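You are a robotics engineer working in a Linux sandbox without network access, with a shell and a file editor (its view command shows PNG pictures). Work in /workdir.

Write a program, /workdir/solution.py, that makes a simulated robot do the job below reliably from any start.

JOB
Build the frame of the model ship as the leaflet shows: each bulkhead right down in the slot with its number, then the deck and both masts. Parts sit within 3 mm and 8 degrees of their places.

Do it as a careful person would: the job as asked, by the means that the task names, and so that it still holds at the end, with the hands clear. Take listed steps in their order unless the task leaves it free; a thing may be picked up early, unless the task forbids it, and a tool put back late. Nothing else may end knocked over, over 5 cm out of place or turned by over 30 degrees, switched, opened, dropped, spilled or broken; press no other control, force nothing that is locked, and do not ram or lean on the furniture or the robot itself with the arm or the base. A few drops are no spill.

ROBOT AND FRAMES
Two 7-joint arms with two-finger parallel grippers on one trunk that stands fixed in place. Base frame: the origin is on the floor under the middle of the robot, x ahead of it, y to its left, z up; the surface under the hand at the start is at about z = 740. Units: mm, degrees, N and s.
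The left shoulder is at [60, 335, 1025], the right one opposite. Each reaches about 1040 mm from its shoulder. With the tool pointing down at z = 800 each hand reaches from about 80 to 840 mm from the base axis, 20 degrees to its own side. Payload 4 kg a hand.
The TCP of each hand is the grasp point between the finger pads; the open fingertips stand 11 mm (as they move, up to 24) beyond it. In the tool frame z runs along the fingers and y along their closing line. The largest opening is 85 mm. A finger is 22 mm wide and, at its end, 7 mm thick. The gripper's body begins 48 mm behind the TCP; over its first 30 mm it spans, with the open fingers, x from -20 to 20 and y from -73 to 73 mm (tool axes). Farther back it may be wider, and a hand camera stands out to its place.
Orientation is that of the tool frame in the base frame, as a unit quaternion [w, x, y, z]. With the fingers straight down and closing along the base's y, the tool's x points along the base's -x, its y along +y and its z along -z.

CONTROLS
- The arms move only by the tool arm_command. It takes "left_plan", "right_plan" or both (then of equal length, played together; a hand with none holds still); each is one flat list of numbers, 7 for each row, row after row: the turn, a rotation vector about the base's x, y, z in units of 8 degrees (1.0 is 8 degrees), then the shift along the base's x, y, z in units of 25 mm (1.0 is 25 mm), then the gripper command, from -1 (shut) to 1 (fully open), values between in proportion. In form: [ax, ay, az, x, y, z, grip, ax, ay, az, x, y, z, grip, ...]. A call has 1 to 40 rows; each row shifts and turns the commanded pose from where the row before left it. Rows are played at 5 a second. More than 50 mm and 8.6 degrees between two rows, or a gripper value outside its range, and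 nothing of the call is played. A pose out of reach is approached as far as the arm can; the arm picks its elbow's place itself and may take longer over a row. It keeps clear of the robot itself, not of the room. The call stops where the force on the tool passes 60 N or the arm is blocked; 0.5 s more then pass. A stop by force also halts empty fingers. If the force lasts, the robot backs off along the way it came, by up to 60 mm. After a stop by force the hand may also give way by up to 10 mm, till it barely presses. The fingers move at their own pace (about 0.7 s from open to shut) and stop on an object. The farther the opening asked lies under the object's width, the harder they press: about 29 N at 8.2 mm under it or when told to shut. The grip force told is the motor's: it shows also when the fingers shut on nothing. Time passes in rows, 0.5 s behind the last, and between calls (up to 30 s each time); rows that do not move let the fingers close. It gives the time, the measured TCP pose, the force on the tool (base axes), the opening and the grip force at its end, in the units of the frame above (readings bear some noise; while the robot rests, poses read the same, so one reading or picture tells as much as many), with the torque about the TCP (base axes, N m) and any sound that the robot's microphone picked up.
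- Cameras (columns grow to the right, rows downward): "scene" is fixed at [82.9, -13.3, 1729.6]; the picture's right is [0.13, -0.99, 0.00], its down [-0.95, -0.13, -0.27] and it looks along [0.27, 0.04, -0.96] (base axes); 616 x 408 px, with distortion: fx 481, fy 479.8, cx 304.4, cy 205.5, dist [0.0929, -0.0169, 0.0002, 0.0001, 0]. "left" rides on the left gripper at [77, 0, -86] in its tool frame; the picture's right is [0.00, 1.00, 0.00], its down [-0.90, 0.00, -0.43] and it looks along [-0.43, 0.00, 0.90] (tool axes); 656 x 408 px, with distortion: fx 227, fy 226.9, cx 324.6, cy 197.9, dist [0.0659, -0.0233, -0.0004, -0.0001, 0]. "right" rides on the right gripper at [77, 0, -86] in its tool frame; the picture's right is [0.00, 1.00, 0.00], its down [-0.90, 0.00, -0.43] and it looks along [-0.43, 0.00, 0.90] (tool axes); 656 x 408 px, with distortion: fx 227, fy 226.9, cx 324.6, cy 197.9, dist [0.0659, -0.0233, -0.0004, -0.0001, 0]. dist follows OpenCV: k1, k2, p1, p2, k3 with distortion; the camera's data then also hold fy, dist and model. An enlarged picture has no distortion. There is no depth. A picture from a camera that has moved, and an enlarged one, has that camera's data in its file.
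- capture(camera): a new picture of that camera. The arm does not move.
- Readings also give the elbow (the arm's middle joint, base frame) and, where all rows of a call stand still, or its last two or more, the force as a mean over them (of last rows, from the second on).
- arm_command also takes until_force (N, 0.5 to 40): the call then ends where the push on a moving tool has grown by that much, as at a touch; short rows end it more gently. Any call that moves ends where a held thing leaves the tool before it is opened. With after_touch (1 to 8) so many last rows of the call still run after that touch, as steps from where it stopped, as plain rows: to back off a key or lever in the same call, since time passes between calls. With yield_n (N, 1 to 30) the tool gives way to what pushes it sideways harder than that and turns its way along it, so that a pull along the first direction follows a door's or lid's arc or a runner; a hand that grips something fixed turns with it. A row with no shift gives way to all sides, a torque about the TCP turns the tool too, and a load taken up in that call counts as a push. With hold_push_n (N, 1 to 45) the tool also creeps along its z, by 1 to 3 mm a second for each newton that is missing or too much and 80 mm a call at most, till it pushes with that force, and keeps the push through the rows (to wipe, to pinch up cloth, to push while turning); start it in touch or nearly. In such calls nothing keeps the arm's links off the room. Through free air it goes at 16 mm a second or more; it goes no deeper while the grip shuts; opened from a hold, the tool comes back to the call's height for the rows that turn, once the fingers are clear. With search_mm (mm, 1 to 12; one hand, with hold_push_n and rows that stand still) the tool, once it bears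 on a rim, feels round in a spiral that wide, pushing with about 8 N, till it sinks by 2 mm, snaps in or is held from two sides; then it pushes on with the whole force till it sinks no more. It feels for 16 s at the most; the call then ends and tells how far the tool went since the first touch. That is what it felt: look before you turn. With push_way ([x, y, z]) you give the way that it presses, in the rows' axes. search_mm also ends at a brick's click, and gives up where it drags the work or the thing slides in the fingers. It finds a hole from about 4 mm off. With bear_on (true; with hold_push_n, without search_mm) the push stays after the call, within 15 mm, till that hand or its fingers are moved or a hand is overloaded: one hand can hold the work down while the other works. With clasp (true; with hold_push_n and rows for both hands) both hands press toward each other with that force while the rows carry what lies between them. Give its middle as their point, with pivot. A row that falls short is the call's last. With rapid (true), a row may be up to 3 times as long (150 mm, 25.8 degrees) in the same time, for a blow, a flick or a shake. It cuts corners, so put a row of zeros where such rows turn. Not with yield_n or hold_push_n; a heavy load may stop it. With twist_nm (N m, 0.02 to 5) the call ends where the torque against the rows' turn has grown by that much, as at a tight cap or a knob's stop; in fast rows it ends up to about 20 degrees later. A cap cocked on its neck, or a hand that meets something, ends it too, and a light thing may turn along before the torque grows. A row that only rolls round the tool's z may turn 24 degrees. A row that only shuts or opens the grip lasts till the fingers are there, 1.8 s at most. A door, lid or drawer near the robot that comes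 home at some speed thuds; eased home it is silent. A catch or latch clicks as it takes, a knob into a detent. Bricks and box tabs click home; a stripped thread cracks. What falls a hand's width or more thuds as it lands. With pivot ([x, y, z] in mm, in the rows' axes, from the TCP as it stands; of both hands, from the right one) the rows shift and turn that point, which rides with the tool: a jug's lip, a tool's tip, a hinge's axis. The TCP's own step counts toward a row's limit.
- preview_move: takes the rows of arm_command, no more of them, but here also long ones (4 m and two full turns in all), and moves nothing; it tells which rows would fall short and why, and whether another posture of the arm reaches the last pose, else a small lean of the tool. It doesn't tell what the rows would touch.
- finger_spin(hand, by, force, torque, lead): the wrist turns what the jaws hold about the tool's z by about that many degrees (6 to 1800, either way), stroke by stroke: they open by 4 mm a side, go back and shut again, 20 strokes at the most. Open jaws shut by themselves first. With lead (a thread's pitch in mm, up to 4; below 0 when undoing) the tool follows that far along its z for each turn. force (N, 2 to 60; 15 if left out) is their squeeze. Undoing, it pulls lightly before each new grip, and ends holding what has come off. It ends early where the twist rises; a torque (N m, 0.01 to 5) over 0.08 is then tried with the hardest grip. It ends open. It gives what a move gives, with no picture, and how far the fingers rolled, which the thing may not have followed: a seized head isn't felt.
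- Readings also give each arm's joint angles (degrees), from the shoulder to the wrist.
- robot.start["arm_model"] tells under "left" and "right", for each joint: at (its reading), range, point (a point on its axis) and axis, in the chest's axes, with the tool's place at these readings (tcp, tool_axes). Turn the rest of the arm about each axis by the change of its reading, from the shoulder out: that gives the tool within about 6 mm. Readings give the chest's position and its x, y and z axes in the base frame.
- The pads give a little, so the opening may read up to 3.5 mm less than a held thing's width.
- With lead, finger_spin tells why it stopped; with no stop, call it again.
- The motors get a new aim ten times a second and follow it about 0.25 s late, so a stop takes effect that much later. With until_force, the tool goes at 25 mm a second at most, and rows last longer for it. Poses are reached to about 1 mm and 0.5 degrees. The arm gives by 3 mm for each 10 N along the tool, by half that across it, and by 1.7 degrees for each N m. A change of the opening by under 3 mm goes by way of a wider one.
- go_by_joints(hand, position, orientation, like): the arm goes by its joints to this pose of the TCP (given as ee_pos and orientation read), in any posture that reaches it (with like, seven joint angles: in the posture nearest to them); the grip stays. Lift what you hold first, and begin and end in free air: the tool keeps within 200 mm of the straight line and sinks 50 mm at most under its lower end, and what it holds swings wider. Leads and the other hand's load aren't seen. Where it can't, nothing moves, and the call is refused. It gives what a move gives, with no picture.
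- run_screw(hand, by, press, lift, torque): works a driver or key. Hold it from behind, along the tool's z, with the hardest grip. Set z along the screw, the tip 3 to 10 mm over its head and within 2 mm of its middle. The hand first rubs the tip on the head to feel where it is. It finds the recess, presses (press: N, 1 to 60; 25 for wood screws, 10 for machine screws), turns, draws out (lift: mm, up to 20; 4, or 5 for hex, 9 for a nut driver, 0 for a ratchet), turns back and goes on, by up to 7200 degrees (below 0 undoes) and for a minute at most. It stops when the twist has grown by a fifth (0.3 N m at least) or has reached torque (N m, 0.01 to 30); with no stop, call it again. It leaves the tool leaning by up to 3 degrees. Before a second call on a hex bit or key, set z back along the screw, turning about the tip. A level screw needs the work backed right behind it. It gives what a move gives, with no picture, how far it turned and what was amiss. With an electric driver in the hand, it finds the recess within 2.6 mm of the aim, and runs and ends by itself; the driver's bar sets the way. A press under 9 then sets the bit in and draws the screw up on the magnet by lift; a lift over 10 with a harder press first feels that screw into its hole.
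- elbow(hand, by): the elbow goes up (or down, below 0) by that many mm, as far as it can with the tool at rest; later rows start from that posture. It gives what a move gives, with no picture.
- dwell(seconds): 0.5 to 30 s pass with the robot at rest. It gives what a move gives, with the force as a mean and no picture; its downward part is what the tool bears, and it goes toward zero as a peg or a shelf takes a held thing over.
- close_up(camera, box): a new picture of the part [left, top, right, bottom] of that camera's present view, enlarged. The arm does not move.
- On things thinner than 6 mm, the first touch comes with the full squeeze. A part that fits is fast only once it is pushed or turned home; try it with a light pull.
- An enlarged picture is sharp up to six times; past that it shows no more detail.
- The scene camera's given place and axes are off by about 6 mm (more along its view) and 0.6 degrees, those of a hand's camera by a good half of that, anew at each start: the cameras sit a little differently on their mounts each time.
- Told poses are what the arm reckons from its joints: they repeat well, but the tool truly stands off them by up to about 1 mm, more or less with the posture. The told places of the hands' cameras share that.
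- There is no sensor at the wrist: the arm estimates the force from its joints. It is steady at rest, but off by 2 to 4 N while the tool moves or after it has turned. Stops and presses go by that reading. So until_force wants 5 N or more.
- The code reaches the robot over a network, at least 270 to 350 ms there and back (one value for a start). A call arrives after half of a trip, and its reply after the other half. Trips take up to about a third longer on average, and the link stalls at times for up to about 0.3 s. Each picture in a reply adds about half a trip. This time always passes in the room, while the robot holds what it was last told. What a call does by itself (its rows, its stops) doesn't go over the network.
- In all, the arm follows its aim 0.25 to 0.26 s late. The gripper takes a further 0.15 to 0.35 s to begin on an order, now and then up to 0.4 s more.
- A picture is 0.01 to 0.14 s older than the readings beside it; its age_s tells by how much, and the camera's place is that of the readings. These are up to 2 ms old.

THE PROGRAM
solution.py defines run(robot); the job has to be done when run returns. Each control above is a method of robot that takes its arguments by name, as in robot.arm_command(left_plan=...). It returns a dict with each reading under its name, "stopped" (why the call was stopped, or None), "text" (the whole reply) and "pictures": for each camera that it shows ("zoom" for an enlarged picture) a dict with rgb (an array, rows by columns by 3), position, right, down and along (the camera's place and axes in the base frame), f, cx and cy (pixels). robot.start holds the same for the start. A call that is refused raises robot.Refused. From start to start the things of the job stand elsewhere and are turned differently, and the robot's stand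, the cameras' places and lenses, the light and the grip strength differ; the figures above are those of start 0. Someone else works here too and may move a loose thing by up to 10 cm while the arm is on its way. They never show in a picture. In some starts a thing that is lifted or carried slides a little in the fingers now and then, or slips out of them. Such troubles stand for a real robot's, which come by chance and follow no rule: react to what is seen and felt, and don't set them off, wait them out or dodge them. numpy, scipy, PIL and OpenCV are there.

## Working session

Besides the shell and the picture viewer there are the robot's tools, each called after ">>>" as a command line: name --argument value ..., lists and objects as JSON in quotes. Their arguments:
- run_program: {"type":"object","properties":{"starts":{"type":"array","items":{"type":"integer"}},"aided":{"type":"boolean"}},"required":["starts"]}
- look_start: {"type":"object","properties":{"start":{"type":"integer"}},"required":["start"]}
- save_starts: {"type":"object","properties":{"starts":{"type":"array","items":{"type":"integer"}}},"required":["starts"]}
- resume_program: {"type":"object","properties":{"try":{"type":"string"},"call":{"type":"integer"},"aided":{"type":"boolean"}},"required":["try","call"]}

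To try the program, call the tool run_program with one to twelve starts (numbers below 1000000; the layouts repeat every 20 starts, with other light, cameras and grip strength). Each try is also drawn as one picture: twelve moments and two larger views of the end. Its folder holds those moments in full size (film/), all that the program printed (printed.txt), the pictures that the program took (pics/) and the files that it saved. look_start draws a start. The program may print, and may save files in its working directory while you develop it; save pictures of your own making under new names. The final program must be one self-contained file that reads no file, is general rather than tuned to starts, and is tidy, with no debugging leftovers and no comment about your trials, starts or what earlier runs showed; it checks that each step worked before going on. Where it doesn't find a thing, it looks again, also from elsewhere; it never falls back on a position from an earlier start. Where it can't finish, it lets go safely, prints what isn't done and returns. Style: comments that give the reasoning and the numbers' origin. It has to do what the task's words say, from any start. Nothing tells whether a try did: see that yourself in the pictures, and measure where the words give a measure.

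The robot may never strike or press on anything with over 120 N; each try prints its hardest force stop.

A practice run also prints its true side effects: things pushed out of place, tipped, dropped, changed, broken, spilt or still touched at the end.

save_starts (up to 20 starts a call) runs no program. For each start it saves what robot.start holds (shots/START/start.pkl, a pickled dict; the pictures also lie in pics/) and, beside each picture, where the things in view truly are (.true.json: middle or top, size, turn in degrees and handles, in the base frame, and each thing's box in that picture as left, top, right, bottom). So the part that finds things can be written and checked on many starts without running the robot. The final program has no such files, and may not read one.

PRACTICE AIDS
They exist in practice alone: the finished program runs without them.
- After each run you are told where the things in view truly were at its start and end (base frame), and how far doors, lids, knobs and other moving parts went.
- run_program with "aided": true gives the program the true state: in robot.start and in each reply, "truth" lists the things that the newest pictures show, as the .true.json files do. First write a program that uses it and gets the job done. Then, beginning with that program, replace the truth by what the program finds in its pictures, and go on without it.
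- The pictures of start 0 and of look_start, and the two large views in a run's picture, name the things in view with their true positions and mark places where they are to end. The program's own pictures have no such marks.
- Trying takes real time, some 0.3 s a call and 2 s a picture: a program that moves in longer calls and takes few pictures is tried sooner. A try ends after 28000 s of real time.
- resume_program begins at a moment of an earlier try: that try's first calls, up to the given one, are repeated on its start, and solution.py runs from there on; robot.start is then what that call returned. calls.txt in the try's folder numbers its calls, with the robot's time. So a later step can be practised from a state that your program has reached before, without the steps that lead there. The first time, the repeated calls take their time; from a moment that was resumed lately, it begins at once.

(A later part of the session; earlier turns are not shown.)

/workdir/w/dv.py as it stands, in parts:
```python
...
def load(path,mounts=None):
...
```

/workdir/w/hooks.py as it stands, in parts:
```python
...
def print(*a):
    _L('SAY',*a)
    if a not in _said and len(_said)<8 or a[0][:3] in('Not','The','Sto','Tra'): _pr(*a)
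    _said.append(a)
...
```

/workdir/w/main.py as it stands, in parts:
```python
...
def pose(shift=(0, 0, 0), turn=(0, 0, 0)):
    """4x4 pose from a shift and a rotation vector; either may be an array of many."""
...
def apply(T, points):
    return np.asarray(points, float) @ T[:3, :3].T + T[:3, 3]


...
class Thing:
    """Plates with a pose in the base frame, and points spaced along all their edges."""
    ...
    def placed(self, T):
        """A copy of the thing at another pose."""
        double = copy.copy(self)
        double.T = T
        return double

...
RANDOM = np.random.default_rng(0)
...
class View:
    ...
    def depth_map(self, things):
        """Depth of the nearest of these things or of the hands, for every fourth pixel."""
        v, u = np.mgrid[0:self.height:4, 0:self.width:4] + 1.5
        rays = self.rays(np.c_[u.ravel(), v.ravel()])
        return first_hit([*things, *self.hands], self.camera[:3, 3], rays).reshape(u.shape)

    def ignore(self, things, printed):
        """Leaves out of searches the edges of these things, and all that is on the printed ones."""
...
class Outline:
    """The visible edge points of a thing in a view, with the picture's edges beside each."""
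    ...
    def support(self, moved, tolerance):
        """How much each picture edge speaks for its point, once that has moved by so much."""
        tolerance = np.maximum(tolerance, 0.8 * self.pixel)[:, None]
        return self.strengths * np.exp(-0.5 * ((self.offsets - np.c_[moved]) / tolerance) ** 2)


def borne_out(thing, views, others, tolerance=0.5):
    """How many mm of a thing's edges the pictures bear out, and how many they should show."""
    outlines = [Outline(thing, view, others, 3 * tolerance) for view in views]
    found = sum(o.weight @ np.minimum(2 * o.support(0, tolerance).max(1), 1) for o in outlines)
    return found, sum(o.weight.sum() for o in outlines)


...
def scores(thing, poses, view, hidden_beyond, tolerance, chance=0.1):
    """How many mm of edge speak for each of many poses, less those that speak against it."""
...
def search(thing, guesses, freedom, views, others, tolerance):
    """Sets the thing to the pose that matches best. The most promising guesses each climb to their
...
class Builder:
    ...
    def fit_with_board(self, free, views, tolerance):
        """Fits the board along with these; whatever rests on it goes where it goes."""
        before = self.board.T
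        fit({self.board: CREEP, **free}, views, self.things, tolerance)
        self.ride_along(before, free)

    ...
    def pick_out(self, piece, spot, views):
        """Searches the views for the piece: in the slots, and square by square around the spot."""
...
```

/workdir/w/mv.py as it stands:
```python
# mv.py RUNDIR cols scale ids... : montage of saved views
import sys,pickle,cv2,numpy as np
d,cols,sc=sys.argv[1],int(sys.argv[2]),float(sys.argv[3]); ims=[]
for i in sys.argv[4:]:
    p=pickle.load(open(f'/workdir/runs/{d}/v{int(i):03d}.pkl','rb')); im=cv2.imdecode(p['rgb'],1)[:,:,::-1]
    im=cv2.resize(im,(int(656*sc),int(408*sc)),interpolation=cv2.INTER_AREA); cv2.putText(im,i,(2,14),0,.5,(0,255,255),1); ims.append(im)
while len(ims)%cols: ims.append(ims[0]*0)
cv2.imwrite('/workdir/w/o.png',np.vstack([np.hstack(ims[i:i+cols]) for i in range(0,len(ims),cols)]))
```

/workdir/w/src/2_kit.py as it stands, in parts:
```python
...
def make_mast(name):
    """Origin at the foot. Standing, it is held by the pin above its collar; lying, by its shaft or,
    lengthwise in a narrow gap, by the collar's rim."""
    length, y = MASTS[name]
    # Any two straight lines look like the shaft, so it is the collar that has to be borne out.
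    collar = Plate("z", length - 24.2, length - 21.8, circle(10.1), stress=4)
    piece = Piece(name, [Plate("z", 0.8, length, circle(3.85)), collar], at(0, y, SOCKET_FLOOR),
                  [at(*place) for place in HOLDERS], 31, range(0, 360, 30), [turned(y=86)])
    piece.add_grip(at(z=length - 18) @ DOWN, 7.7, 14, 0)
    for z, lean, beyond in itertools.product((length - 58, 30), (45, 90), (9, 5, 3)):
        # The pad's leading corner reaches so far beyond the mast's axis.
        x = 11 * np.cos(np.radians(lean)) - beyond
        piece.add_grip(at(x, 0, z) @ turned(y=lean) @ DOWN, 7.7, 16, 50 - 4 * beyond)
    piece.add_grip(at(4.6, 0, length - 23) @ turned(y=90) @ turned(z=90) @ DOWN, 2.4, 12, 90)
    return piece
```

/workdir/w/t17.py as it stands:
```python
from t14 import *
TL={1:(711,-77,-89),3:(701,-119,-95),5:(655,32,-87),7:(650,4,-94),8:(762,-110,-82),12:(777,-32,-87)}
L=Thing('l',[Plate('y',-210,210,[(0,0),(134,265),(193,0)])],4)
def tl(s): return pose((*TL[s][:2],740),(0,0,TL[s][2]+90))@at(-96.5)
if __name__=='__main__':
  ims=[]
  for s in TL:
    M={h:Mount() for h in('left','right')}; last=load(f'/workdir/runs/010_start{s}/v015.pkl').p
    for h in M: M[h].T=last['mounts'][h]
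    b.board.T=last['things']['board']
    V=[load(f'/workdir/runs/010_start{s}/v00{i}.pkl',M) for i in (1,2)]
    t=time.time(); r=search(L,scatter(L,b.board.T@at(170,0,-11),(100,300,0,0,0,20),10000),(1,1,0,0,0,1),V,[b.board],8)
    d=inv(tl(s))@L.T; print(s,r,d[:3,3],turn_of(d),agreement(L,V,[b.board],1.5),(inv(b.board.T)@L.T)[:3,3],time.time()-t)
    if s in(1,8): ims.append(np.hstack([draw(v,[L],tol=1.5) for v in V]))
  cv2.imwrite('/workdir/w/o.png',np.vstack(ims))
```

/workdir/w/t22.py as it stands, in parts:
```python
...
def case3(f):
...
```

>>> run_program --starts '[0,1,4,5,9,12]' --aided true

```text
start 0: the program ran to its end; ended at 1040 s after 466 calls; force stops 0; side effects: none; picture: runs/015_start0/film.png
truly, at the start (base frame, mm): bulkhead middle [385.0, 268.0, 796.0], turned 0.0 degrees; bulkhead middle [489.0, -268.0, 794.0], turned 0.0 degrees; bulkhead middle [333.0, -268.0, 793.0], turned 0.0 degrees; bulkhead middle [437.0, 268.0, 792.0], turned 0.0 degrees; bulkhead middle [437.0, -268.0, 793.0], turned 0.0 degrees; bulkhead middle [333.0, 268.0, 793.0], turned 0.0 degrees; bulkhead middle [489.0, 268.0, 794.0], turned 0.0 degrees; bulkhead middle [385.0, -268.0, 796.0], turned 0.0 degrees; deck middle [303.0, -1.0, 768.0], turned -90.0 degrees; tall mast middle [265.0, 215.0, 819.0], turned -90.0 degrees; short mast middle [265.0, -215.0, 805.0], turned -90.0 degrees; keel middle [443.0, 0.0, 798.0], turned -90.0 degrees; ship leaflet middle [657.0, 39.0, 873.0], turned -94.0 degrees; ship project board middle [375.0, 0.0, 770.0], turned -90.0 degrees
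truly, at the end (base frame, mm): bulkhead middle [442.0, 133.0, 814.0], turned -90.0 degrees; bulkhead middle [442.0, 95.0, 812.0], turned 90.0 degrees; bulkhead middle [442.0, 57.0, 811.0], turned 90.0 degrees; bulkhead middle [442.0, 19.0, 810.0], turned -90.0 degrees; bulkhead middle [442.0, -19.0, 811.0], turned 89.0 degrees; bulkhead middle [442.0, -57.0, 811.0], turned -90.0 degrees; bulkhead middle [442.0, -95.0, 812.0], turned -90.0 degrees; bulkhead middle [442.0, -133.0, 814.0], turned 90.0 degrees; deck middle [442.0, -6.0, 838.0], turned -90.0 degrees; tall mast middle [443.0, 38.0, 869.0], turned -103.0 degrees; short mast middle [443.0, -76.0, 855.0], turned 76.0 degrees; ship leaflet middle [657.0, 39.0, 873.0], turned -94.0 degrees; keel middle [442.0, 0.0, 798.0], turned -90.0 degrees
truly, parts that move: brown carton left top flap turns from 90 (shut) to 0 (open) degrees: 0 at the start, 0 to 0 on the way, 0 at the end; brown carton left wall turns from 90 (shut) to 0 (open) degrees: 2 at the start, 2 to 2 on the way, 2 at the end
deck: it slipped out of the fingers
short mast: it slipped out of the fingers
tall mast: it slipped out of the fingers
The ship's frame is built.

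start 1: the program ran to its end; ended at 3285 s after 876 calls; force stops 0; side effects: none; picture: runs/015_start1/film.png
truly, at the start (base frame, mm): bulkhead middle [435.0, 268.0, 796.0], turned 0.0 degrees; bulkhead middle [539.0, -268.0, 794.0], turned 0.0 degrees; bulkhead middle [383.0, -268.0, 793.0], turned 0.0 degrees; bulkhead middle [487.0, 268.0, 792.0], turned 0.0 degrees; bulkhead middle [487.0, -268.0, 793.0], turned 0.0 degrees; bulkhead middle [383.0, 268.0, 793.0], turned 0.0 degrees; bulkhead middle [539.0, 268.0, 794.0], turned 0.0 degrees; bulkhead middle [435.0, -268.0, 796.0], turned 0.0 degrees; deck middle [353.0, -1.0, 768.0], turned -90.0 degrees; tall mast middle [315.0, 215.0, 819.0], turned -90.0 degrees; short mast middle [315.0, -215.0, 805.0], turned -90.0 degrees; keel middle [493.0, 0.0, 798.0], turned -90.0 degrees; ship project board middle [425.0, 0.0, 770.0], turned -90.0 degrees; ship leaflet middle [711.0, -77.0, 873.0], turned -89.0 degrees; red tape gun middle [669.0, -556.0, 769.0], turned 10.0 degrees
truly, at the end (base frame, mm): bulkhead middle [492.0, 133.0, 814.0], turned -90.0 degrees; bulkhead middle [492.0, 95.0, 812.0], turned 91.0 degrees; bulkhead middle [492.0, 57.0, 811.0], turned 91.0 degrees; bulkhead middle [492.0, 19.0, 810.0], turned -89.0 degrees; bulkhead middle [492.0, -19.0, 811.0], turned 90.0 degrees; bulkhead middle [492.0, -57.0, 811.0], turned -90.0 degrees; bulkhead middle [492.0, -95.0, 812.0], turned -91.0 degrees; bulkhead middle [492.0, -133.0, 814.0], turned 90.0 degrees; deck middle [492.0, -6.0, 838.0], turned -90.0 degrees; tall mast middle [424.0, 115.0, 770.0], turned -120.0 degrees; short mast middle [492.0, -76.0, 855.0], turned -168.0 degrees; keel middle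 [492.0, 0.0, 798.0], turned -90.0 degrees; ship leaflet middle [711.0, -77.0, 873.0], turned -89.0 degrees
truly, parts that move: brown carton left wall turns from 90 (shut) to 0 (open) degrees: 2 at the start, 2 to 2 on the way, 2 at the end; brown carton left bottom flap turns from 90 (shut) to 0 (open) degrees: 0 at the start, 0 to 0 on the way, 0 at the end; brown carton left top flap turns from 90 (shut) to 0 (open) degrees: 0 at the start, 0 to 0 on the way, 0 at the end; brown carton front bottom flap turns from 90 (shut) to 0 (open) degrees: 0 at the start, 0 to 0 on the way, 0 at the end
deck: it slipped out of the fingers
short mast: it slipped out of the fingers
short mast: the fingers did not get hold of it
tall mast: it slipped out of the fingers
tall mast: it was not found
Stopped: the next step has to wait for what is missing
Not done: tall mast

start 4: the program ran to its end; ended at 3188 s after 852 calls; force stops 0; side effects: none; picture: runs/015_start4/film.png
truly, at the start (base frame, mm): bulkhead middle [435.0, 318.0, 796.0], turned 0.0 degrees; bulkhead middle [539.0, -218.0, 794.0], turned 0.0 degrees; bulkhead middle [383.0, -218.0, 793.0], turned 0.0 degrees; bulkhead middle [487.0, 318.0, 792.0], turned 0.0 degrees; bulkhead middle [487.0, -218.0, 793.0], turned 0.0 degrees; bulkhead middle [383.0, 318.0, 793.0], turned 0.0 degrees; bulkhead middle [539.0, 318.0, 794.0], turned 0.0 degrees; bulkhead middle [435.0, -218.0, 796.0], turned 0.0 degrees; deck middle [353.0, 49.0, 768.0], turned -90.0 degrees; tall mast middle [315.0, 265.0, 819.0], turned -90.0 degrees; short mast middle [315.0, -165.0, 805.0], turned -90.0 degrees; keel middle [493.0, 50.0, 798.0], turned -90.0 degrees; ship project board middle [425.0,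 50.0, 770.0], turned -90.0 degrees; ship leaflet middle [723.0, 49.0, 873.0], turned -100.0 degrees; red tape gun middle [669.0, -506.0, 769.0], turned 10.0 degrees
truly, at the end (base frame, mm): bulkhead middle [491.0, 183.0, 814.0], turned -90.0 degrees; bulkhead middle [491.0, 145.0, 812.0], turned 90.0 degrees; bulkhead middle [491.0, 107.0, 811.0], turned 90.0 degrees; bulkhead middle [491.0, 69.0, 810.0], turned -90.0 degrees; bulkhead middle [491.0, 31.0, 811.0], turned 90.0 degrees; bulkhead middle [491.0, -7.0, 811.0], turned -90.0 degrees; bulkhead middle [491.0, -45.0, 812.0], turned -90.0 degrees; bulkhead middle [491.0, -83.0, 814.0], turned 90.0 degrees; deck middle [491.0, 44.0, 838.0], turned -90.0 degrees; tall mast middle [491.0, 88.0, 869.0], turned -114.0 degrees; short mast middle [601.0, 50.0, 748.0], turned 142.0 degrees; keel middle [491.0, 50.0, 798.0], turned -90.0 degrees; ship project board middle [424.0, 50.0, 770.0], turned -90.0 degrees
truly, parts that move: brown carton left wall turns from 90 (shut) to 0 (open) degrees: 2 at the start, 2 to 2 on the way, 2 at the end; brown carton left bottom flap turns from 90 (shut) to 0 (open) degrees: 0 at the start, 0 to 0 on the way, 0 at the end; brown carton left top flap turns from 90 (shut) to 0 (open) degrees: 0 at the start, 0 to 0 on the way, 0 at the end; brown carton front bottom flap turns from 90 (shut) to 0 (open) degrees: 0 at the start, 0 to 0 on the way, 0 at the end
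deck: it slipped out of the fingers
short mast: it slipped out of the fingers
short mast: it was not found
tall mast: it slipped out of the fingers
Stopped: the next step has to wait for what is missing
Not done: short mast

start 5: the program ran to its end; ended at 1118 s after 577 calls; force stops 0; side effects: none; picture: runs/015_start5/film.png
truly, at the start (base frame, mm): bulkhead middle [385.0, 318.0, 796.0], turned 0.0 degrees; bulkhead middle [489.0, -218.0, 794.0], turned 0.0 degrees; bulkhead middle [333.0, -218.0, 793.0], turned 0.0 degrees; bulkhead middle [437.0, 318.0, 792.0], turned 0.0 degrees; bulkhead middle [437.0, -218.0, 793.0], turned 0.0 degrees; bulkhead middle [333.0, 318.0, 793.0], turned 0.0 degrees; bulkhead middle [489.0, 318.0, 794.0], turned 0.0 degrees; bulkhead middle [385.0, -218.0, 796.0], turned 0.0 degrees; deck middle [303.0, 49.0, 768.0], turned -90.0 degrees; tall mast middle [265.0, 265.0, 819.0], turned -90.0 degrees; short mast middle [265.0, -165.0, 805.0], turned -90.0 degrees; keel middle [443.0, 50.0, 798.0], turned -90.0 degrees; ship leaflet middle [655.0, 32.0, 873.0], turned -87.0 degrees; ship project board middle [375.0, 50.0, 770.0], turned -90.0 degrees
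truly, at the end (base frame, mm): bulkhead middle [441.0, 183.0, 814.0], turned -90.0 degrees; bulkhead middle [441.0, 145.0, 812.0], turned 90.0 degrees; bulkhead middle [441.0, 107.0, 811.0], turned 90.0 degrees; bulkhead middle [441.0, 69.0, 810.0], turned -90.0 degrees; bulkhead middle [441.0, 31.0, 811.0], turned 92.0 degrees; bulkhead middle [441.0, -7.0, 811.0], turned -91.0 degrees; bulkhead middle [441.0, -45.0, 812.0], turned -90.0 degrees; bulkhead middle [441.0, -83.0, 814.0], turned 90.0 degrees; deck middle [441.0, 44.0, 838.0], turned -90.0 degrees; tall mast middle [441.0, 88.0, 869.0], turned 135.0 degrees; short mast middle [441.0, -26.0, 855.0], turned 75.0 degrees; keel middle [441.0, 50.0, 798.0], turned -90.0 degrees; ship project board middle [374.0, 50.0, 770.0], turned -90.0 degrees; ship leaflet middle [655.0, 32.0, 873.0], turned -87.0 degrees
truly, parts that move: brown carton left top flap turns from 90 (shut) to 0 (open) degrees: 0 at the start, 0 to 0 on the way, 0 at the end; brown carton left wall turns from 90 (shut) to 0 (open) degrees: 2 at the start, 2 to 2 on the way, 2 at the end
deck: it slipped out of the fingers
short mast: it slipped out of the fingers
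tall mast: it slipped out of the fingers
The ship's frame is built.

start 9: the program ran to its end; ended at 1062 s after 516 calls; force stops 0; side effects: none; picture: runs/015_start9/film.png
truly, at the start (base frame, mm): bulkhead middle [485.0, 268.0, 796.0], turned 0.0 degrees; bulkhead middle [589.0, -268.0, 794.0], turned 0.0 degrees; bulkhead middle [433.0, -268.0, 793.0], turned 0.0 degrees; bulkhead middle [537.0, 268.0, 792.0], turned 0.0 degrees; bulkhead middle [537.0, -268.0, 793.0], turned 0.0 degrees; bulkhead middle [433.0, 268.0, 793.0], turned 0.0 degrees; bulkhead middle [589.0, 268.0, 794.0], turned 0.0 degrees; bulkhead middle [485.0, -268.0, 796.0], turned 0.0 degrees; deck middle [403.0, -1.0, 768.0], turned -90.0 degrees; tall mast middle [365.0, 215.0, 819.0], turned -90.0 degrees; short mast middle [365.0, -215.0, 805.0], turned -90.0 degrees; keel middle [543.0, 0.0, 798.0], turned -90.0 degrees; ship project board middle [475.0, 0.0, 770.0], turned -90.0 degrees; ship leaflet middle [771.0, 20.0, 873.0], turned -85.0 degrees
truly, at the end (base frame, mm): bulkhead middle [542.0, 133.0, 814.0], turned -89.0 degrees; bulkhead middle [542.0, 95.0, 812.0], turned 90.0 degrees; bulkhead middle [542.0, 57.0, 811.0], turned 90.0 degrees; bulkhead middle [542.0, 19.0, 810.0], turned -90.0 degrees; bulkhead middle [542.0, -19.0, 811.0], turned 91.0 degrees; bulkhead middle [543.0, -57.0, 811.0], turned -90.0 degrees; bulkhead middle [543.0, -95.0, 812.0], turned -90.0 degrees; bulkhead middle [543.0, -133.0, 814.0], turned 90.0 degrees; deck middle [542.0, -6.0, 838.0], turned -90.0 degrees; tall mast middle [543.0, 39.0, 869.0], turned 135.0 degrees; short mast middle [542.0, -76.0, 855.0], turned -14.0 degrees
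truly, parts that move: brown carton left bottom flap turns from 90 (shut) to 0 (open) degrees: 0 at the start, 0 to 0 on the way, 0 at the end; brown carton left wall turns from 90 (shut) to 0 (open) degrees: 2 at the start, 2 to 2 on the way, 2 at the end; brown carton left top flap turns from 90 (shut) to 0 (open) degrees: 0 at the start, 0 to 0 on the way, 0 at the end
deck: it slipped out of the fingers
short mast: it slipped out of the fingers
tall mast: it slipped out of the fingers
The ship's frame is built.

start 12: the program ran to its end; ended at 3360 s after 904 calls; force stops 0; side effects: none; picture: runs/015_start12/film.png
truly, at the start (base frame, mm): bulkhead middle [485.0, 218.0, 796.0], turned 0.0 degrees; bulkhead middle [589.0, -318.0, 794.0], turned 0.0 degrees; bulkhead middle [433.0, -318.0, 793.0], turned 0.0 degrees; bulkhead middle [537.0, 218.0, 792.0], turned 0.0 degrees; bulkhead middle [537.0, -318.0, 793.0], turned 0.0 degrees; bulkhead middle [433.0, 218.0, 793.0], turned 0.0 degrees; bulkhead middle [589.0, 218.0, 794.0], turned 0.0 degrees; bulkhead middle [485.0, -318.0, 796.0], turned 0.0 degrees; deck middle [403.0, -51.0, 768.0], turned -90.0 degrees; tall mast middle [365.0, 165.0, 819.0], turned -90.0 degrees; short mast middle [365.0, -265.0, 805.0], turned -90.0 degrees; keel middle [543.0, -50.0, 798.0], turned -90.0 degrees; ship project board middle [475.0, -50.0, 770.0], turned -90.0 degrees; ship leaflet middle [777.0, -32.0, 873.0], turned -87.0 degrees
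truly, at the end (base frame, mm): bulkhead middle [571.0, 215.0, 814.0], turned -101.0 degrees; bulkhead middle [564.0, 177.0, 812.0], turned 79.0 degrees; bulkhead middle [557.0, 140.0, 811.0], turned 79.0 degrees; bulkhead middle [550.0, 103.0, 810.0], turned -101.0 degrees; bulkhead middle [543.0, 65.0, 811.0], turned 80.0 degrees; bulkhead middle [537.0, 28.0, 811.0], turned -101.0 degrees; bulkhead middle [530.0, -9.0, 812.0], turned -101.0 degrees; bulkhead middle [523.0, -47.0, 814.0], turned 80.0 degrees; deck middle [546.0, 76.0, 838.0], turned -100.0 degrees; tall mast middle [661.0, -29.0, 748.0], turned -7.0 degrees; short mast middle [533.0, 8.0, 855.0], turned 5.0 degrees; keel middle [547.0, 84.0, 798.0], turned -101.0 degrees; ship project board middle [479.0, 86.0, 770.0], turned -100.0 degrees
truly, parts that move: brown carton left bottom flap turns from 90 (shut) to 0 (open) degrees: 0 at the start, 0 to 0 on the way, 0 at the end; brown carton left wall turns from 90 (shut) to 0 (open) degrees: 2 at the start, 2 to 2 on the way, 2 at the end; brown carton left top flap turns from 90 (shut) to 0 (open) degrees: 0 at the start, 0 to 0 on the way, 0 at the end; brown carton front bottom flap turns from 90 (shut) to 0 (open) degrees: 0 at the start, 0 to 0 on the way, 0 at the end
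deck: it slipped out of the fingers
short mast: it slipped out of the fingers
tall mast: it slipped out of the fingers
tall mast: there is no room for the fingers around it
tall mast: it was not found
Stopped: the next step has to wait for what is missing
Not done: short mast, tall mast
```

```bash
cd /workdir; cat > w/lg.sh <<'E'
#!/bin/bash
for d in "$@"; do echo $d; grep -E "SAY|PICK|FAIL|END|DROP|== (hand_over|nudge|put_down|find_board)" /workdir/runs/$d/log.txt | grep -v slipped| cut -c1-140 | awk '{k=$2" "$3" "$4" "$5; if($2=="DROP") delete c; c[k]++; if(c[k]<=2) print}'; done
E
chmod +x w/lg.sh; w/lg.sh 015_start12 015_start1 015_start4
```

```text
015_start12
0.0 == find_board
403.8 DROP deck row 4 of 11 [-140.6  -10.9  170.1]
419.6 PICK deck True [101, 102, 103, 104] at [-140.3   -3.3   17.6] agr 0.86 ny 0.0 TRUE d=[-1.2  0.5 -0. ] tilt 0 yaw -90.0
469.4 DROP deck row 9 of 11 [  0.1 -16.2 178.6]
484.6 PICK deck True [107, 108, 109, 110] at [-37.6  -7.7  98.1] agr 0.9 ny 0.0 TRUE d=[-0.2  1.   0.2] tilt 0 yaw -89.0
579.8 DROP short mast row 7 of 14 [ -89.  -144.4  258.8]
595.9 PICK short mast True [127, 128, 129, 130] at [-103.5 -122.1    8.5] agr 0.65 ny -0.98 TRUE d=[0.  0.9 0.6] tilt 86 yaw -38.0
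641.0 == hand_over right
701.6 DROP tall mast row 11 of 15 [  0.1  38.6 286.9]
717.9 PICK tall mast True [145, 146, 147, 148] at [-42.5  68.1  65.9] agr 0.76 ny -0.14 TRUE d=[0.4 0.2 0.7] tilt 17 yaw -81.0
766.3 DROP tall mast row 9 of 11 [ -0.1  37.5 281.2]
781.8 PICK tall mast False [151, 152, 153, 154] [-0.4 38.1  0.2] TRUE d=[-45.3  51.8 -64.5] tilt 159 yaw 149.0
827.8 PICK tall mast False [155, 156, 157, 158] [-60.1   0.9   1. ] TRUE d=[-44.7  51.  -65. ] tilt 159 yaw 149.0
920.2 PICK tall mast True [163, 164, 165, 166] at [-176.8   79.3    4.7] agr 0.71 ny -0.22 TRUE d=[-222.5  130.9  -58.5] tilt 159 yaw 149.0
956.1 LOC tall mast [167, 168] FAIL agr [0.15, 0.04] brd 0.87 off [-108.    44.6  -45.    10.4  -90.1  -10. ] misfit 213.9 B [541.3 -52.6 75
1076.6 PICK tall mast True [177, 178, 179, 180] at [-177.1  -79.7    5.6] agr 0.82 ny 0.09 TRUE d=[-222.8  -27.7  -57.6] tilt 159 yaw 149.0
1115.0 LOC tall mast [181, 182] FAIL agr [0.18, 0.05] brd 0.95 off [-108.7 -118.6  -45.4   -3.9  -89.6    4.2] misfit 240.9 B [541.9 -48.  7
1170.5 == nudge tall mast 
1170.5 SAY tall mast: there is no room for the fingers around it
1216.7 == nudge tall mast 
1519.6 LOC tall mast [215, 216] FAIL agr [0.26, 0.2] brd 0.89 off [-109.  -118.1  -45.6   -9.6  -89.1   10.4] misfit 241.1 B [542.7 -49.  75
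2015.4 SAY tall mast: it was not found
2299.5 LOC tall mast [285, 286] FAIL agr [0.17, 0.13] brd 0.86 off [-108.9 -117.8  -44.8   -8.3  -89.8    8.7] misfit 240.7 B [542.6 -49.4 7
2444.3 LOC tall mast [299, 300] FAIL agr [0.04, 0.1] brd 0.95 off [-109.    42.7  -45.7    0.4  -89.9   -0.2] misfit 214.5 B [542.  -51.5 75
2525.4 == hand_over right
2942.8 LOC tall mast [339, 340] FAIL agr [0.05, 0.19] brd 0.29 off [-130.4   39.2  -41.   -24.4  -86.8    9.3] misfit 231.0 B [552.  -63.2 7
2942.8 == find_board
3011.7 LOC tall mast [347, 348] FAIL agr [0.05, 0.09] brd 0.72 off [-23.   -6.  -21.5  -4.   16.6  -2.2] misfit 32.0 B [545.5  73.6 750.1 -1
3305.6 SAY tall mast: it was not found
3346.8 SAY Stopped: the next step has to wait for what is missing
3360.1 SAY Not done: short mast, tall mast
3360.1 END cpu 2219 views 380
015_start1
0.0 == find_board
409.4 DROP deck row 4 of 11 [-140.7  -10.9  170.4]
424.7 PICK deck True [101, 102, 103, 104] at [-140.7   -2.4   17.8] agr 0.86 ny -0.0 TRUE d=[-1.4 -0.8 -0.1] tilt 0 yaw -90.0
474.2 DROP deck row 7 of 11 [-36.  -14.7 177.5]
490.7 PICK deck True [107, 108, 109, 110] at [-98.4  -6.6  15.4] agr 0.87 ny -0.0 TRUE d=[-1.3  0.1  0.2] tilt 9 yaw -89.0
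587.6 DROP short mast row 9 of 14 [-29.5 -98.3 258.8]
603.2 PICK short mast True [127, 128, 129, 130] at [-49.  -94.   43.6] agr 0.78 ny -0.65 TRUE d=[-0.7 -0.1 -0.3] tilt 41 yaw -91.0
650.3 DROP short mast row 21 of 23 [ 14.2 -84.4 206.6]
665.6 PICK short mast True [133, 134, 135, 136] at [-57.6 -37.6  47.8] agr 0.82 ny -0.38 TRUE d=[-1.4  0.  -1.2] tilt 148 yaw 77.0
720.5 SAY short mast: the fingers did not get hold of it
759.0 == hand_over left
848.0 DROP tall mast row 7 of 15 [-101.8  138.   285.9]
863.4 PICK tall mast False [161, 162, 163, 164] [-102.2  140.1    0.6] TRUE d=[  67.5 -114.7  -19.8] tilt 76 yaw -120.0
909.9 PICK tall mast False [165, 166, 167, 168] [-60.4 200.8  -0.4] TRUE d=[  67.  -114.8  -18.8] tilt 76 yaw -120.0
1344.5 PICK tall mast True [201, 202, 203, 204] at [-193.8 -159.2   62.5] agr 0.82 ny 0.2 TRUE d=[-126.5 -274.3   44. ] tilt 76 yaw -120.0
1385.3 LOC tall mast [205, 206] FAIL agr [0.17, 0.1] brd 0.87 off [-196.5 -265.3   10.8  -87.9   10.     7.6] misfit 330.3 B [491.8   0.1 75
1414.4 PICK tall mast True [207, 208, 209, 210] at [ -82.7 -264.2    6.9] agr 0.67 ny 0.36 TRUE d=[ -15.4 -379.4  -11.6] tilt 76 yaw -120.0
1462.3 LOC tall mast [211, 212] FAIL agr [0.15, 0.09] brd 0.92 off [ -18.5 -299.6  -21.    10.1 -107.5   -3.6] misfit 332.5 B [491.3   0.4 7
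1617.3 SAY tall mast: it was not found
1866.6 LOC tall mast [249, 250] FAIL agr [0.2, 0.21] brd 0.95 off [-226.9  -18.6  -24.9   72.4   12.4   12.5] misfit 234.8 B [490.8   2.1 75
2425.7 SAY tall mast: it was not found
3015.0 LOC tall mast [347, 348] FAIL agr [0.14, 0.19] brd 0.93 off [-108.7 -118.8  -45.4    4.7  -89.1   -4.1] misfit 240.9 B [490.4   1.4 7
3274.2 SAY Stopped: the next step has to wait for what is missing
3284.9 SAY Not done: tall mast
3284.9 END cpu 2017 views 372
015_start4
0.0 == find_board
409.3 DROP deck row 5 of 11 [-104.9  -13.2  173. ]
425.6 PICK deck True [103, 104, 105, 106] at [-139.5   -5.2   17.8] agr 0.89 ny -0.0 TRUE d=[-0.2 -0.7  0. ] tilt 0 yaw -89.0
474.4 DROP deck row 6 of 11 [-69.8 -16.7 174.2]
490.9 PICK deck True [109, 110, 111, 112] at [-132.4   -7.9   17.3] agr 0.89 ny -0.0 TRUE d=[-0.4 -0.3  0.3] tilt 0 yaw -89.0
588.5 DROP short mast row 11 of 14 [  0.5 -75.7 254. ]
603.5 PICK short mast False [129, 130, 131, 132] [ -1.2 -76.4   0.8] TRUE d=[-110.1   -0.3    2.3] tilt 86 yaw 142.0
649.8 PICK short mast False [133, 134, 135, 136] [-61.2  -0.2   1.5] TRUE d=[-109.5   -0.7    2. ] tilt 86 yaw 142.0
1341.7 SAY short mast: it was not found
1389.0 DROP tall mast row 4 of 15 [-177.5  214.   286.6]
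1404.8 PICK tall mast True [195, 196, 197, 198] at [-219.4  179.6    2. ] agr 0.75 ny -0.47 TRUE d=[ 0.1 -0.6  0.8] tilt 94 yaw -18.0
1471.4 == hand_over right
1492.0 == hand_over left
1568.6 PICK short mast False [219, 220, 221, 222] [ -1.3 -76.3   0.2] TRUE d=[-110.    -0.5    2. ] tilt 86 yaw 142.0
1618.0 PICK short mast False [223, 224, 225, 226] [-60.5   0.    0.7] TRUE d=[-110.    -0.3    1.9] tilt 86 yaw 142.0
2315.3 SAY short mast: it was not found
3129.6 SAY short mast: it was not found
3176.8 SAY Stopped: the next step has to wait for what is missing
3187.9 SAY Not done: short mast
3187.9 END cpu 1994 views 354
```

```bash
cd /workdir; awk '$1>2445 && $1<2560' runs/015_start12/log.txt | cut -c1-210; cd w; python3 mv.py 015_start12 2 0.8 151 152 153 154; cp o.png o1.png; python3 mv.py 015_start1 2 0.8 161 162 163 164; cp o.png o2.png;  python3 mv.py 015_start4 4 0.5 129 130 131 132 137 138 139 140; cp o.png o3.png
```

```text
2448.2   mv l [-187.1   80.   368. ] hd 0 z [   0    0 -100] ok [ 0.4  1.  -0.3] 0.1 F [0.1, 0.0, -0.7] w 59.9 [ 40  15  -6  76   2  90 134]  
2454.0   mv l [-124.1  390.5  228.4] hd 20 z [   0    0 -100] ok [-0.4 -0.1 -0.7] 0.5 F [-0.1, 0.0, -0.8] w 59.9 [-36  16 -44 105  12  64 148]  
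2455.4   mv r [-189.1 -328.4  188.2] hd 0 z [   0    0 -100] ok [ 0.1 -0.3  0.3] 0.3 F [3.1, 6.8, -0.4] w 85.1 [-57  12 -55 120  13  53 175]  
2458.0   mv r [-183.7 -126.7  188.5] hd 0 z [ 43   0 -90] ok [ 0.  -0.2  0.5] 0.1 F [4.0, 5.1, 0.6] w 85.1 [-67  -9 -98 133  11  25 138]  
2460.9   mv r [-189.9  -88.4  188.6] hd 0 z [   0    0 -100] ok [ 0.4 -1.6  0.3] 0.3 F [1.3, 8.0, -1.1] w 85.1 [-108  -20 -124  112  -20   58  172]  
2467.4   mv r [-189.5 -198.4  188.4] hd 170 z [   0    0 -100] ok [ 0.2 -1.2  0.9] 0.2 F [-1.7, 0.3, -0.9] w 85.1 [-105  -44  -78  119  -44   77   54]  
2467.4 PICK tall mast True [301, 302, 303, 304] at [ -82.6 -264.4    7.3] agr 0.72 ny 0.3 TRUE d=[-200.9 -284.3   11. ] tilt 87 yaw -7.0
2467.4 == inspect tall mast
2502.6   mv r [ -82.7 -349.1  132.5] hd 0 z [   0    0 -100] SHORT [-14.8  21.9   9.9] 25.1 F [1.0, 4.1, -1.5] w 60.3 [-176  -23 -160  110  -10   49  176]  ['right hand out of reach, approached as far as the ar
2504.7   mv r [ -98.  -326.4  368.4] hd 25 z [   0    0 -100] ok [-0.5  0.5 -0.1] 0.2 F [2.5, 3.9, -1.0] w 60.3 [-159  -13 -139   81   -8   89  174]  
2513.6   mv r [ -82.7 -349.1  132.5] hd 0 z [   0    0 -100] ok [ 0.3 -0.6 -0.3] 0.4 F [2.3, 4.1, 1.1] w 60.3 [-39  31 -42 107  26  52 165]  
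2515.3   mv r [ -82.8 -264.1  107.3] hd 0 z [   0    0 -100] ok [0.2 0.2 0.1] 0.3 F [3.1, 4.3, 0.9] w 60.3 [-25  33 -40 110  28  47 151]  
2515.3   search tall mast
2515.3 LOC tall mast [305, 306] OK agr [0.48, 0.62] brd 0.9 off [ -18.  -305.7  -21.9    1.1 -110.6    1.1] misfit 337.5 B [543.1 -49.  751.8  -0. ] TRUE d=[-199.6 -289.1    7. ] tilt 87 yaw -7.0
2515.3 == take tall mast
2519.2   mv r [ -70.5 -268.6   82.6] hd -1 z [ 35   0 -94] ok [ 0.2  0.  -0.3] 0.1 F [3.4, 5.9, -1.4] w 23.3 [-11  26 -16 130  60   8 120]  
2519.2 == close_on right tips [ 5. -0. 30.] z [ 1. -0. -0.] 7.7 30
2522.0   mv r [ -52.9 -268.4   35.8] hd -1 z [ 35   0 -94] ok [ 0.5 -0.1  0.2] 0.1 F [-0.1, -0.6, 1.7] w 23.3 [ 11  33  12 130  62  -7 116] UF 
2523.7   mv r [ -52.8 -268.4   35.8] hd -1 z [ 35   0 -94] ok [ 0.1 -0.3  0.2] 1.0 F [-1.2, -2.7, 2.5] w 5.2 [ 11  33  12 130  62  -7 116]  
2525.4   mv r [ -52.8 -268.3   80.9] hd 0 z [ 35   0 -94] SHORT [-1.4  0.4 -0.7] 2.1 F [-2.0, 1.9, -17.0] w 5.9 [-11  28 -20 127  61  14 118]  
2525.4 == set_in right
2525.4 == hand_over right
2528.9   EXC in move Setback('it slipped out of the fingers')
2528.9   mv r [-113.4  -16.   204.1] hd 90 z [  0  70 -71] SHORT [ 21.6 -91.8  -4.5] 41.1 F [-2.2, -2.2, 2.9] w 0.0 [-30  30 -52 104  -1  50 111]  ['heard: thud', 'stopped in row 13 (right hand): the held thing
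2528.9   EXC in hand_over Setback('it slipped out of the fingers')
2528.9 SAY tall mast: it slipped out of the fingers
2528.9 == hunt tall mast
2531.3   mv r [-114.8 -202.3  190.6] hd 0 z [   0    0 -100] ok [ 0.4 -0.3  0.4] 0.5 F [-1.8, 1.8, 0.2] w 85.1 [-29  26 -57 107  25  60 142]  
2533.8   mv r [-184.9  -72.3  190. ] hd 0 z [ 42   0 -91] ok [ 0.1 -0.1 -0.8] 0.4 F [0.0, -0.9, -1.6] w 85.1 [ 14  10 -42 128  45  39  91]  
2535.9   mv r [-114.9   37.7  189.7] hd 0 z [   0    0 -100] ok [-0.2 -1.   0.1] 0.3 F [-2.5, -0.1, 0.0] w 85.1 [ 14  37 -45  86  27  68 116]  
2541.7   mv r [-114.9  -72.3  190.1] hd 170 z [   0    0 -100] ok [ 0.  -0.7 -0.1] 0.4 F [-6.5, -5.9, 2.0] w 85.1 [ 26  22  -4 100   2  59 -21]  
2541.7 PICK tall mast False [307, 308, 309, 310] [-117.1  -67.6   -2.9] TRUE d=[-115.1  -25.9    6.7] tilt 87 yaw -7.0
```

View /workdir/w/o1.png

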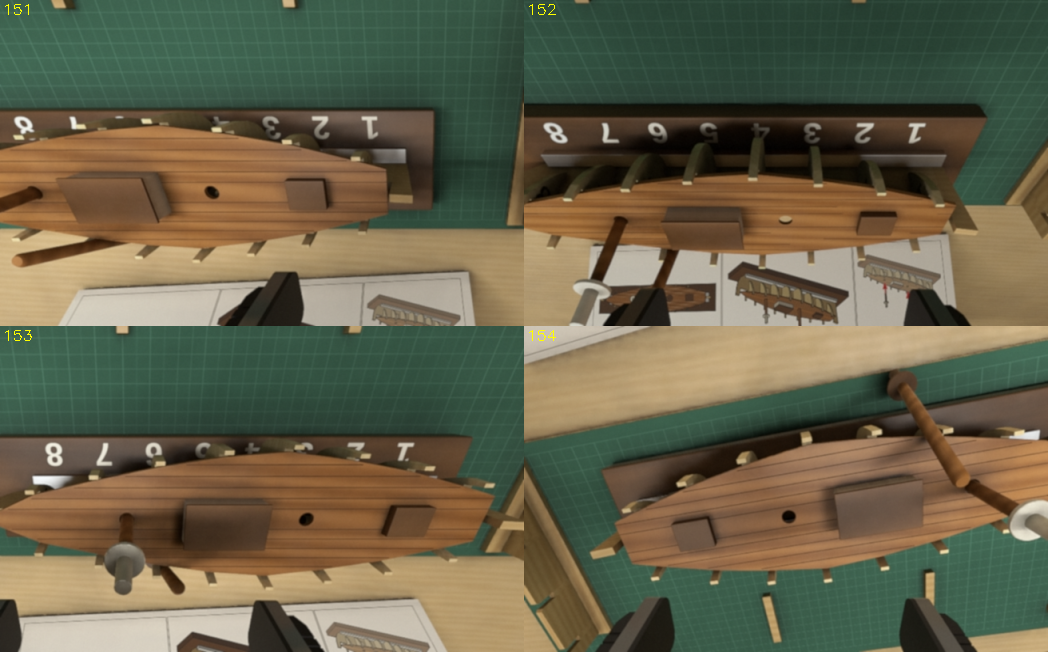

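View /workdir/w/o2.png

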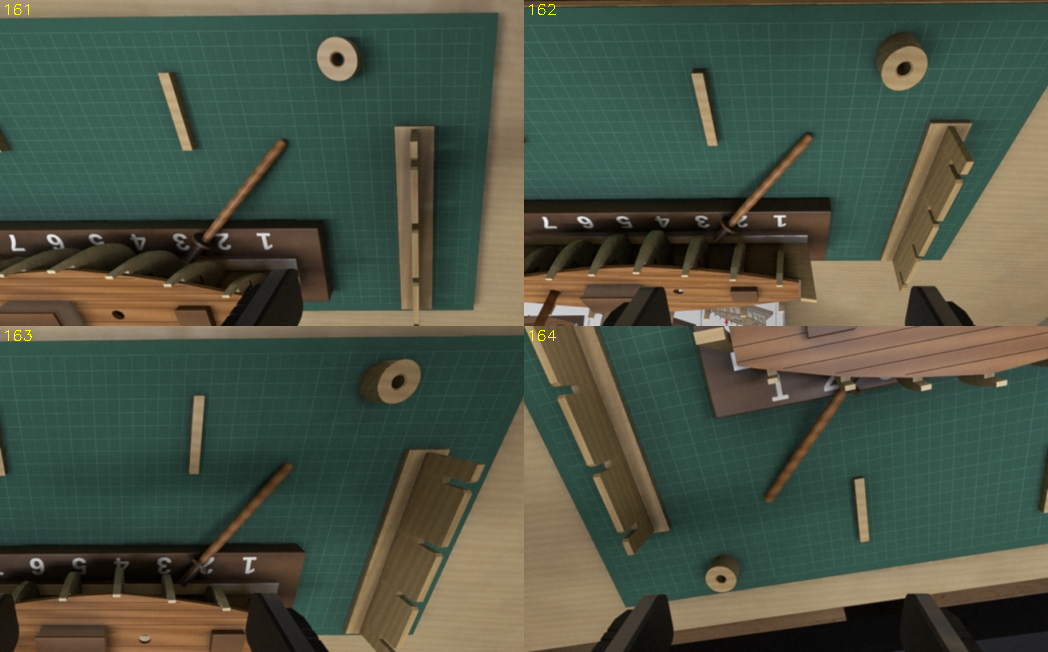

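View /workdir/w/o3.png

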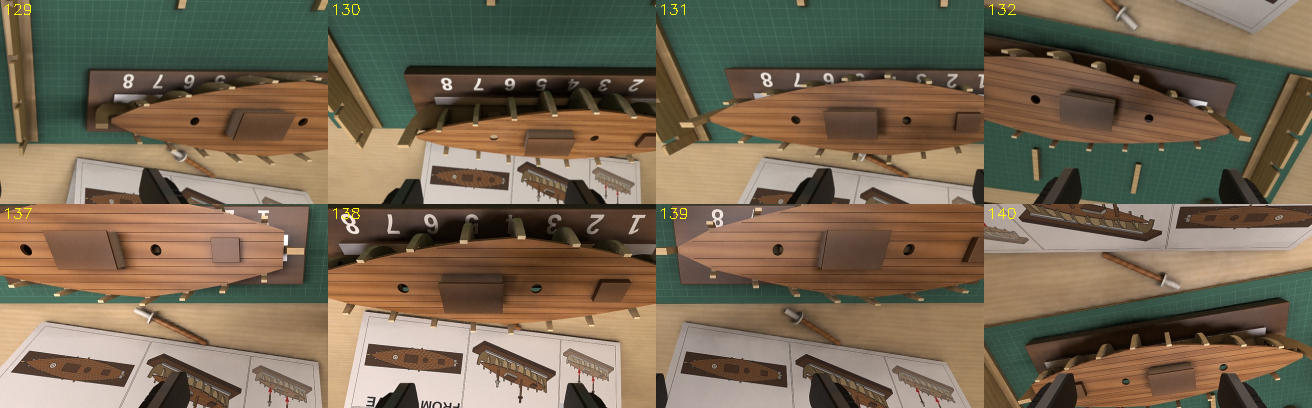

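```bash
cd /workdir/w; export OMP_NUM_THREADS=1; sed -i 's/stress=4)/stress=2)/' src/2_kit.py; cat > t25.py <<'E'
from t22 import *
# cache candidates for mast hunts
part=int(sys.argv[1]); F=[]
for f in sorted(glob.glob('/workdir/runs/01[45]_start*/hunt*.pkl')):
    H=pickle.load(open(f,'rb'))
    if 'mast' in H['name']: F.append((f,H))
sel=[];seen={}
for f,H in F:
    k=(f.rsplit('/',1)[0],H['name'],tuple(np.round(H['spot'][:2]/20)))
    if k in seen and not H['ok']: continue
    seen[k]=1
    t=None
    for i in H['ids']:
        for x in pickle.load(open(f.rsplit('/',1)[0]+f'/v{i:03d}.pkl','rb'))['truth']:
            if x['name']==H['name']: t=x
    near=t is not None and abs(np.array(t['centre'])-H['spot'])[:2].max()<125
    if near or (H['ok'] and '015' in f) or len(seen)%9==0: sel.append(f)
print(len(sel),flush=True)
out={}
for f in sel[part::2]:
    H,V,p,c=case3(f); b.pick_out(p,H['spot'],V); C=[T for _,_,T in b.found]; p.T=None; others=b.things; Tt=None
    if c is not None and abs(c-H['spot'])[:2].max()<170:
        g=pose(c+RANDOM.normal(size=(20000,3))*.7,np.degrees(Rotation.random(20000).as_rotvec()))@pose(-p.middle)
        search(p,g,(0,0,0,1,1,1),V,others,1.5); b.fit_with_board({p:(1,)*6},V,1); Tt=p.T
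    out[f]=(C,Tt); pickle.dump(out,open(f'c25_{part}.pkl','wb')); print(f,flush=True)
E
(python3 t25.py 0 > o0.txt 2>&1 &  python3 t25.py 1 > o1.txt 2>&1; wait); head -1 o0.txt; tail -n2 o0.txt o1.txt
```

```text
Still running in the background as job /tmp/bash_jobs.1000/e3165dc4fb17 (pid 4981).
```

```bash
cd /workdir/w; head -1 o0.txt; wc -l o0.txt o1.txt; cat > t26.py <<'E'
from t22 import *
D={**pickle.load(open('c25_0.pkl','rb')),**pickle.load(open('c25_1.pkl','rb'))}
rows=[]
for f in sorted(D):
    C,Tt=D[f]; H,V,p,c=case3(f); others=b.things; b.fit_with_board({},V,2)
    for v in V: v.ignore(others,{b.leaflet})
    depths=[v.depth_map(others)+3 for v in V]
    parts=[Thing('s',[p.plates[0]]),Thing('c',[p.plates[1]])]
    def feat(T):
        r=[]
        for q in parts:
            q.T=T; fo,ex=borne_out(q,V,others+[p.placed(T)])
            a=sum(scores(q,T[None],v,d,0.7,0) for v,d in zip(V,depths))[0]; a1=sum(scores(q,T[None],v,d,0.7,1) for v,d in zip(V,depths))[0]
            nov=0
            for v in V:
                o=Outline(q,v,others+[p.placed(T)],1.5)
                if len(o.weight):
                    u,w=np.int32(o.pixels.T+.5); nov+=(o.weight*(1-v.ignored[w,u]))@np.minimum(2*o.support(0,.5).max(1),1)
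            s=q.plates[0].stress
            r+=[fo/s,nov/s,ex/s,a/s,(a-a1)/s]
        return r
    for T in C+([H['T']] if H['T'] is not None else []):
        d=999 if c is None else norm(apply(T,p.middle)-c)
        good=d<4 and Tt is not None and T[:3,2]@Tt[:3,2]>.9
        rows.append((f[14:-4],'cand' if good else 'near' if d<30 else 'false',d,feat(T)))
    if Tt is not None: rows.append((f[14:-4],'true',norm(apply(Tt,p.middle)-c),feat(Tt)))
pickle.dump(rows,open('rows26.pkl','wb'))
E
```

```text
66
  31 o0.txt
  31 o1.txt
  62 total
```

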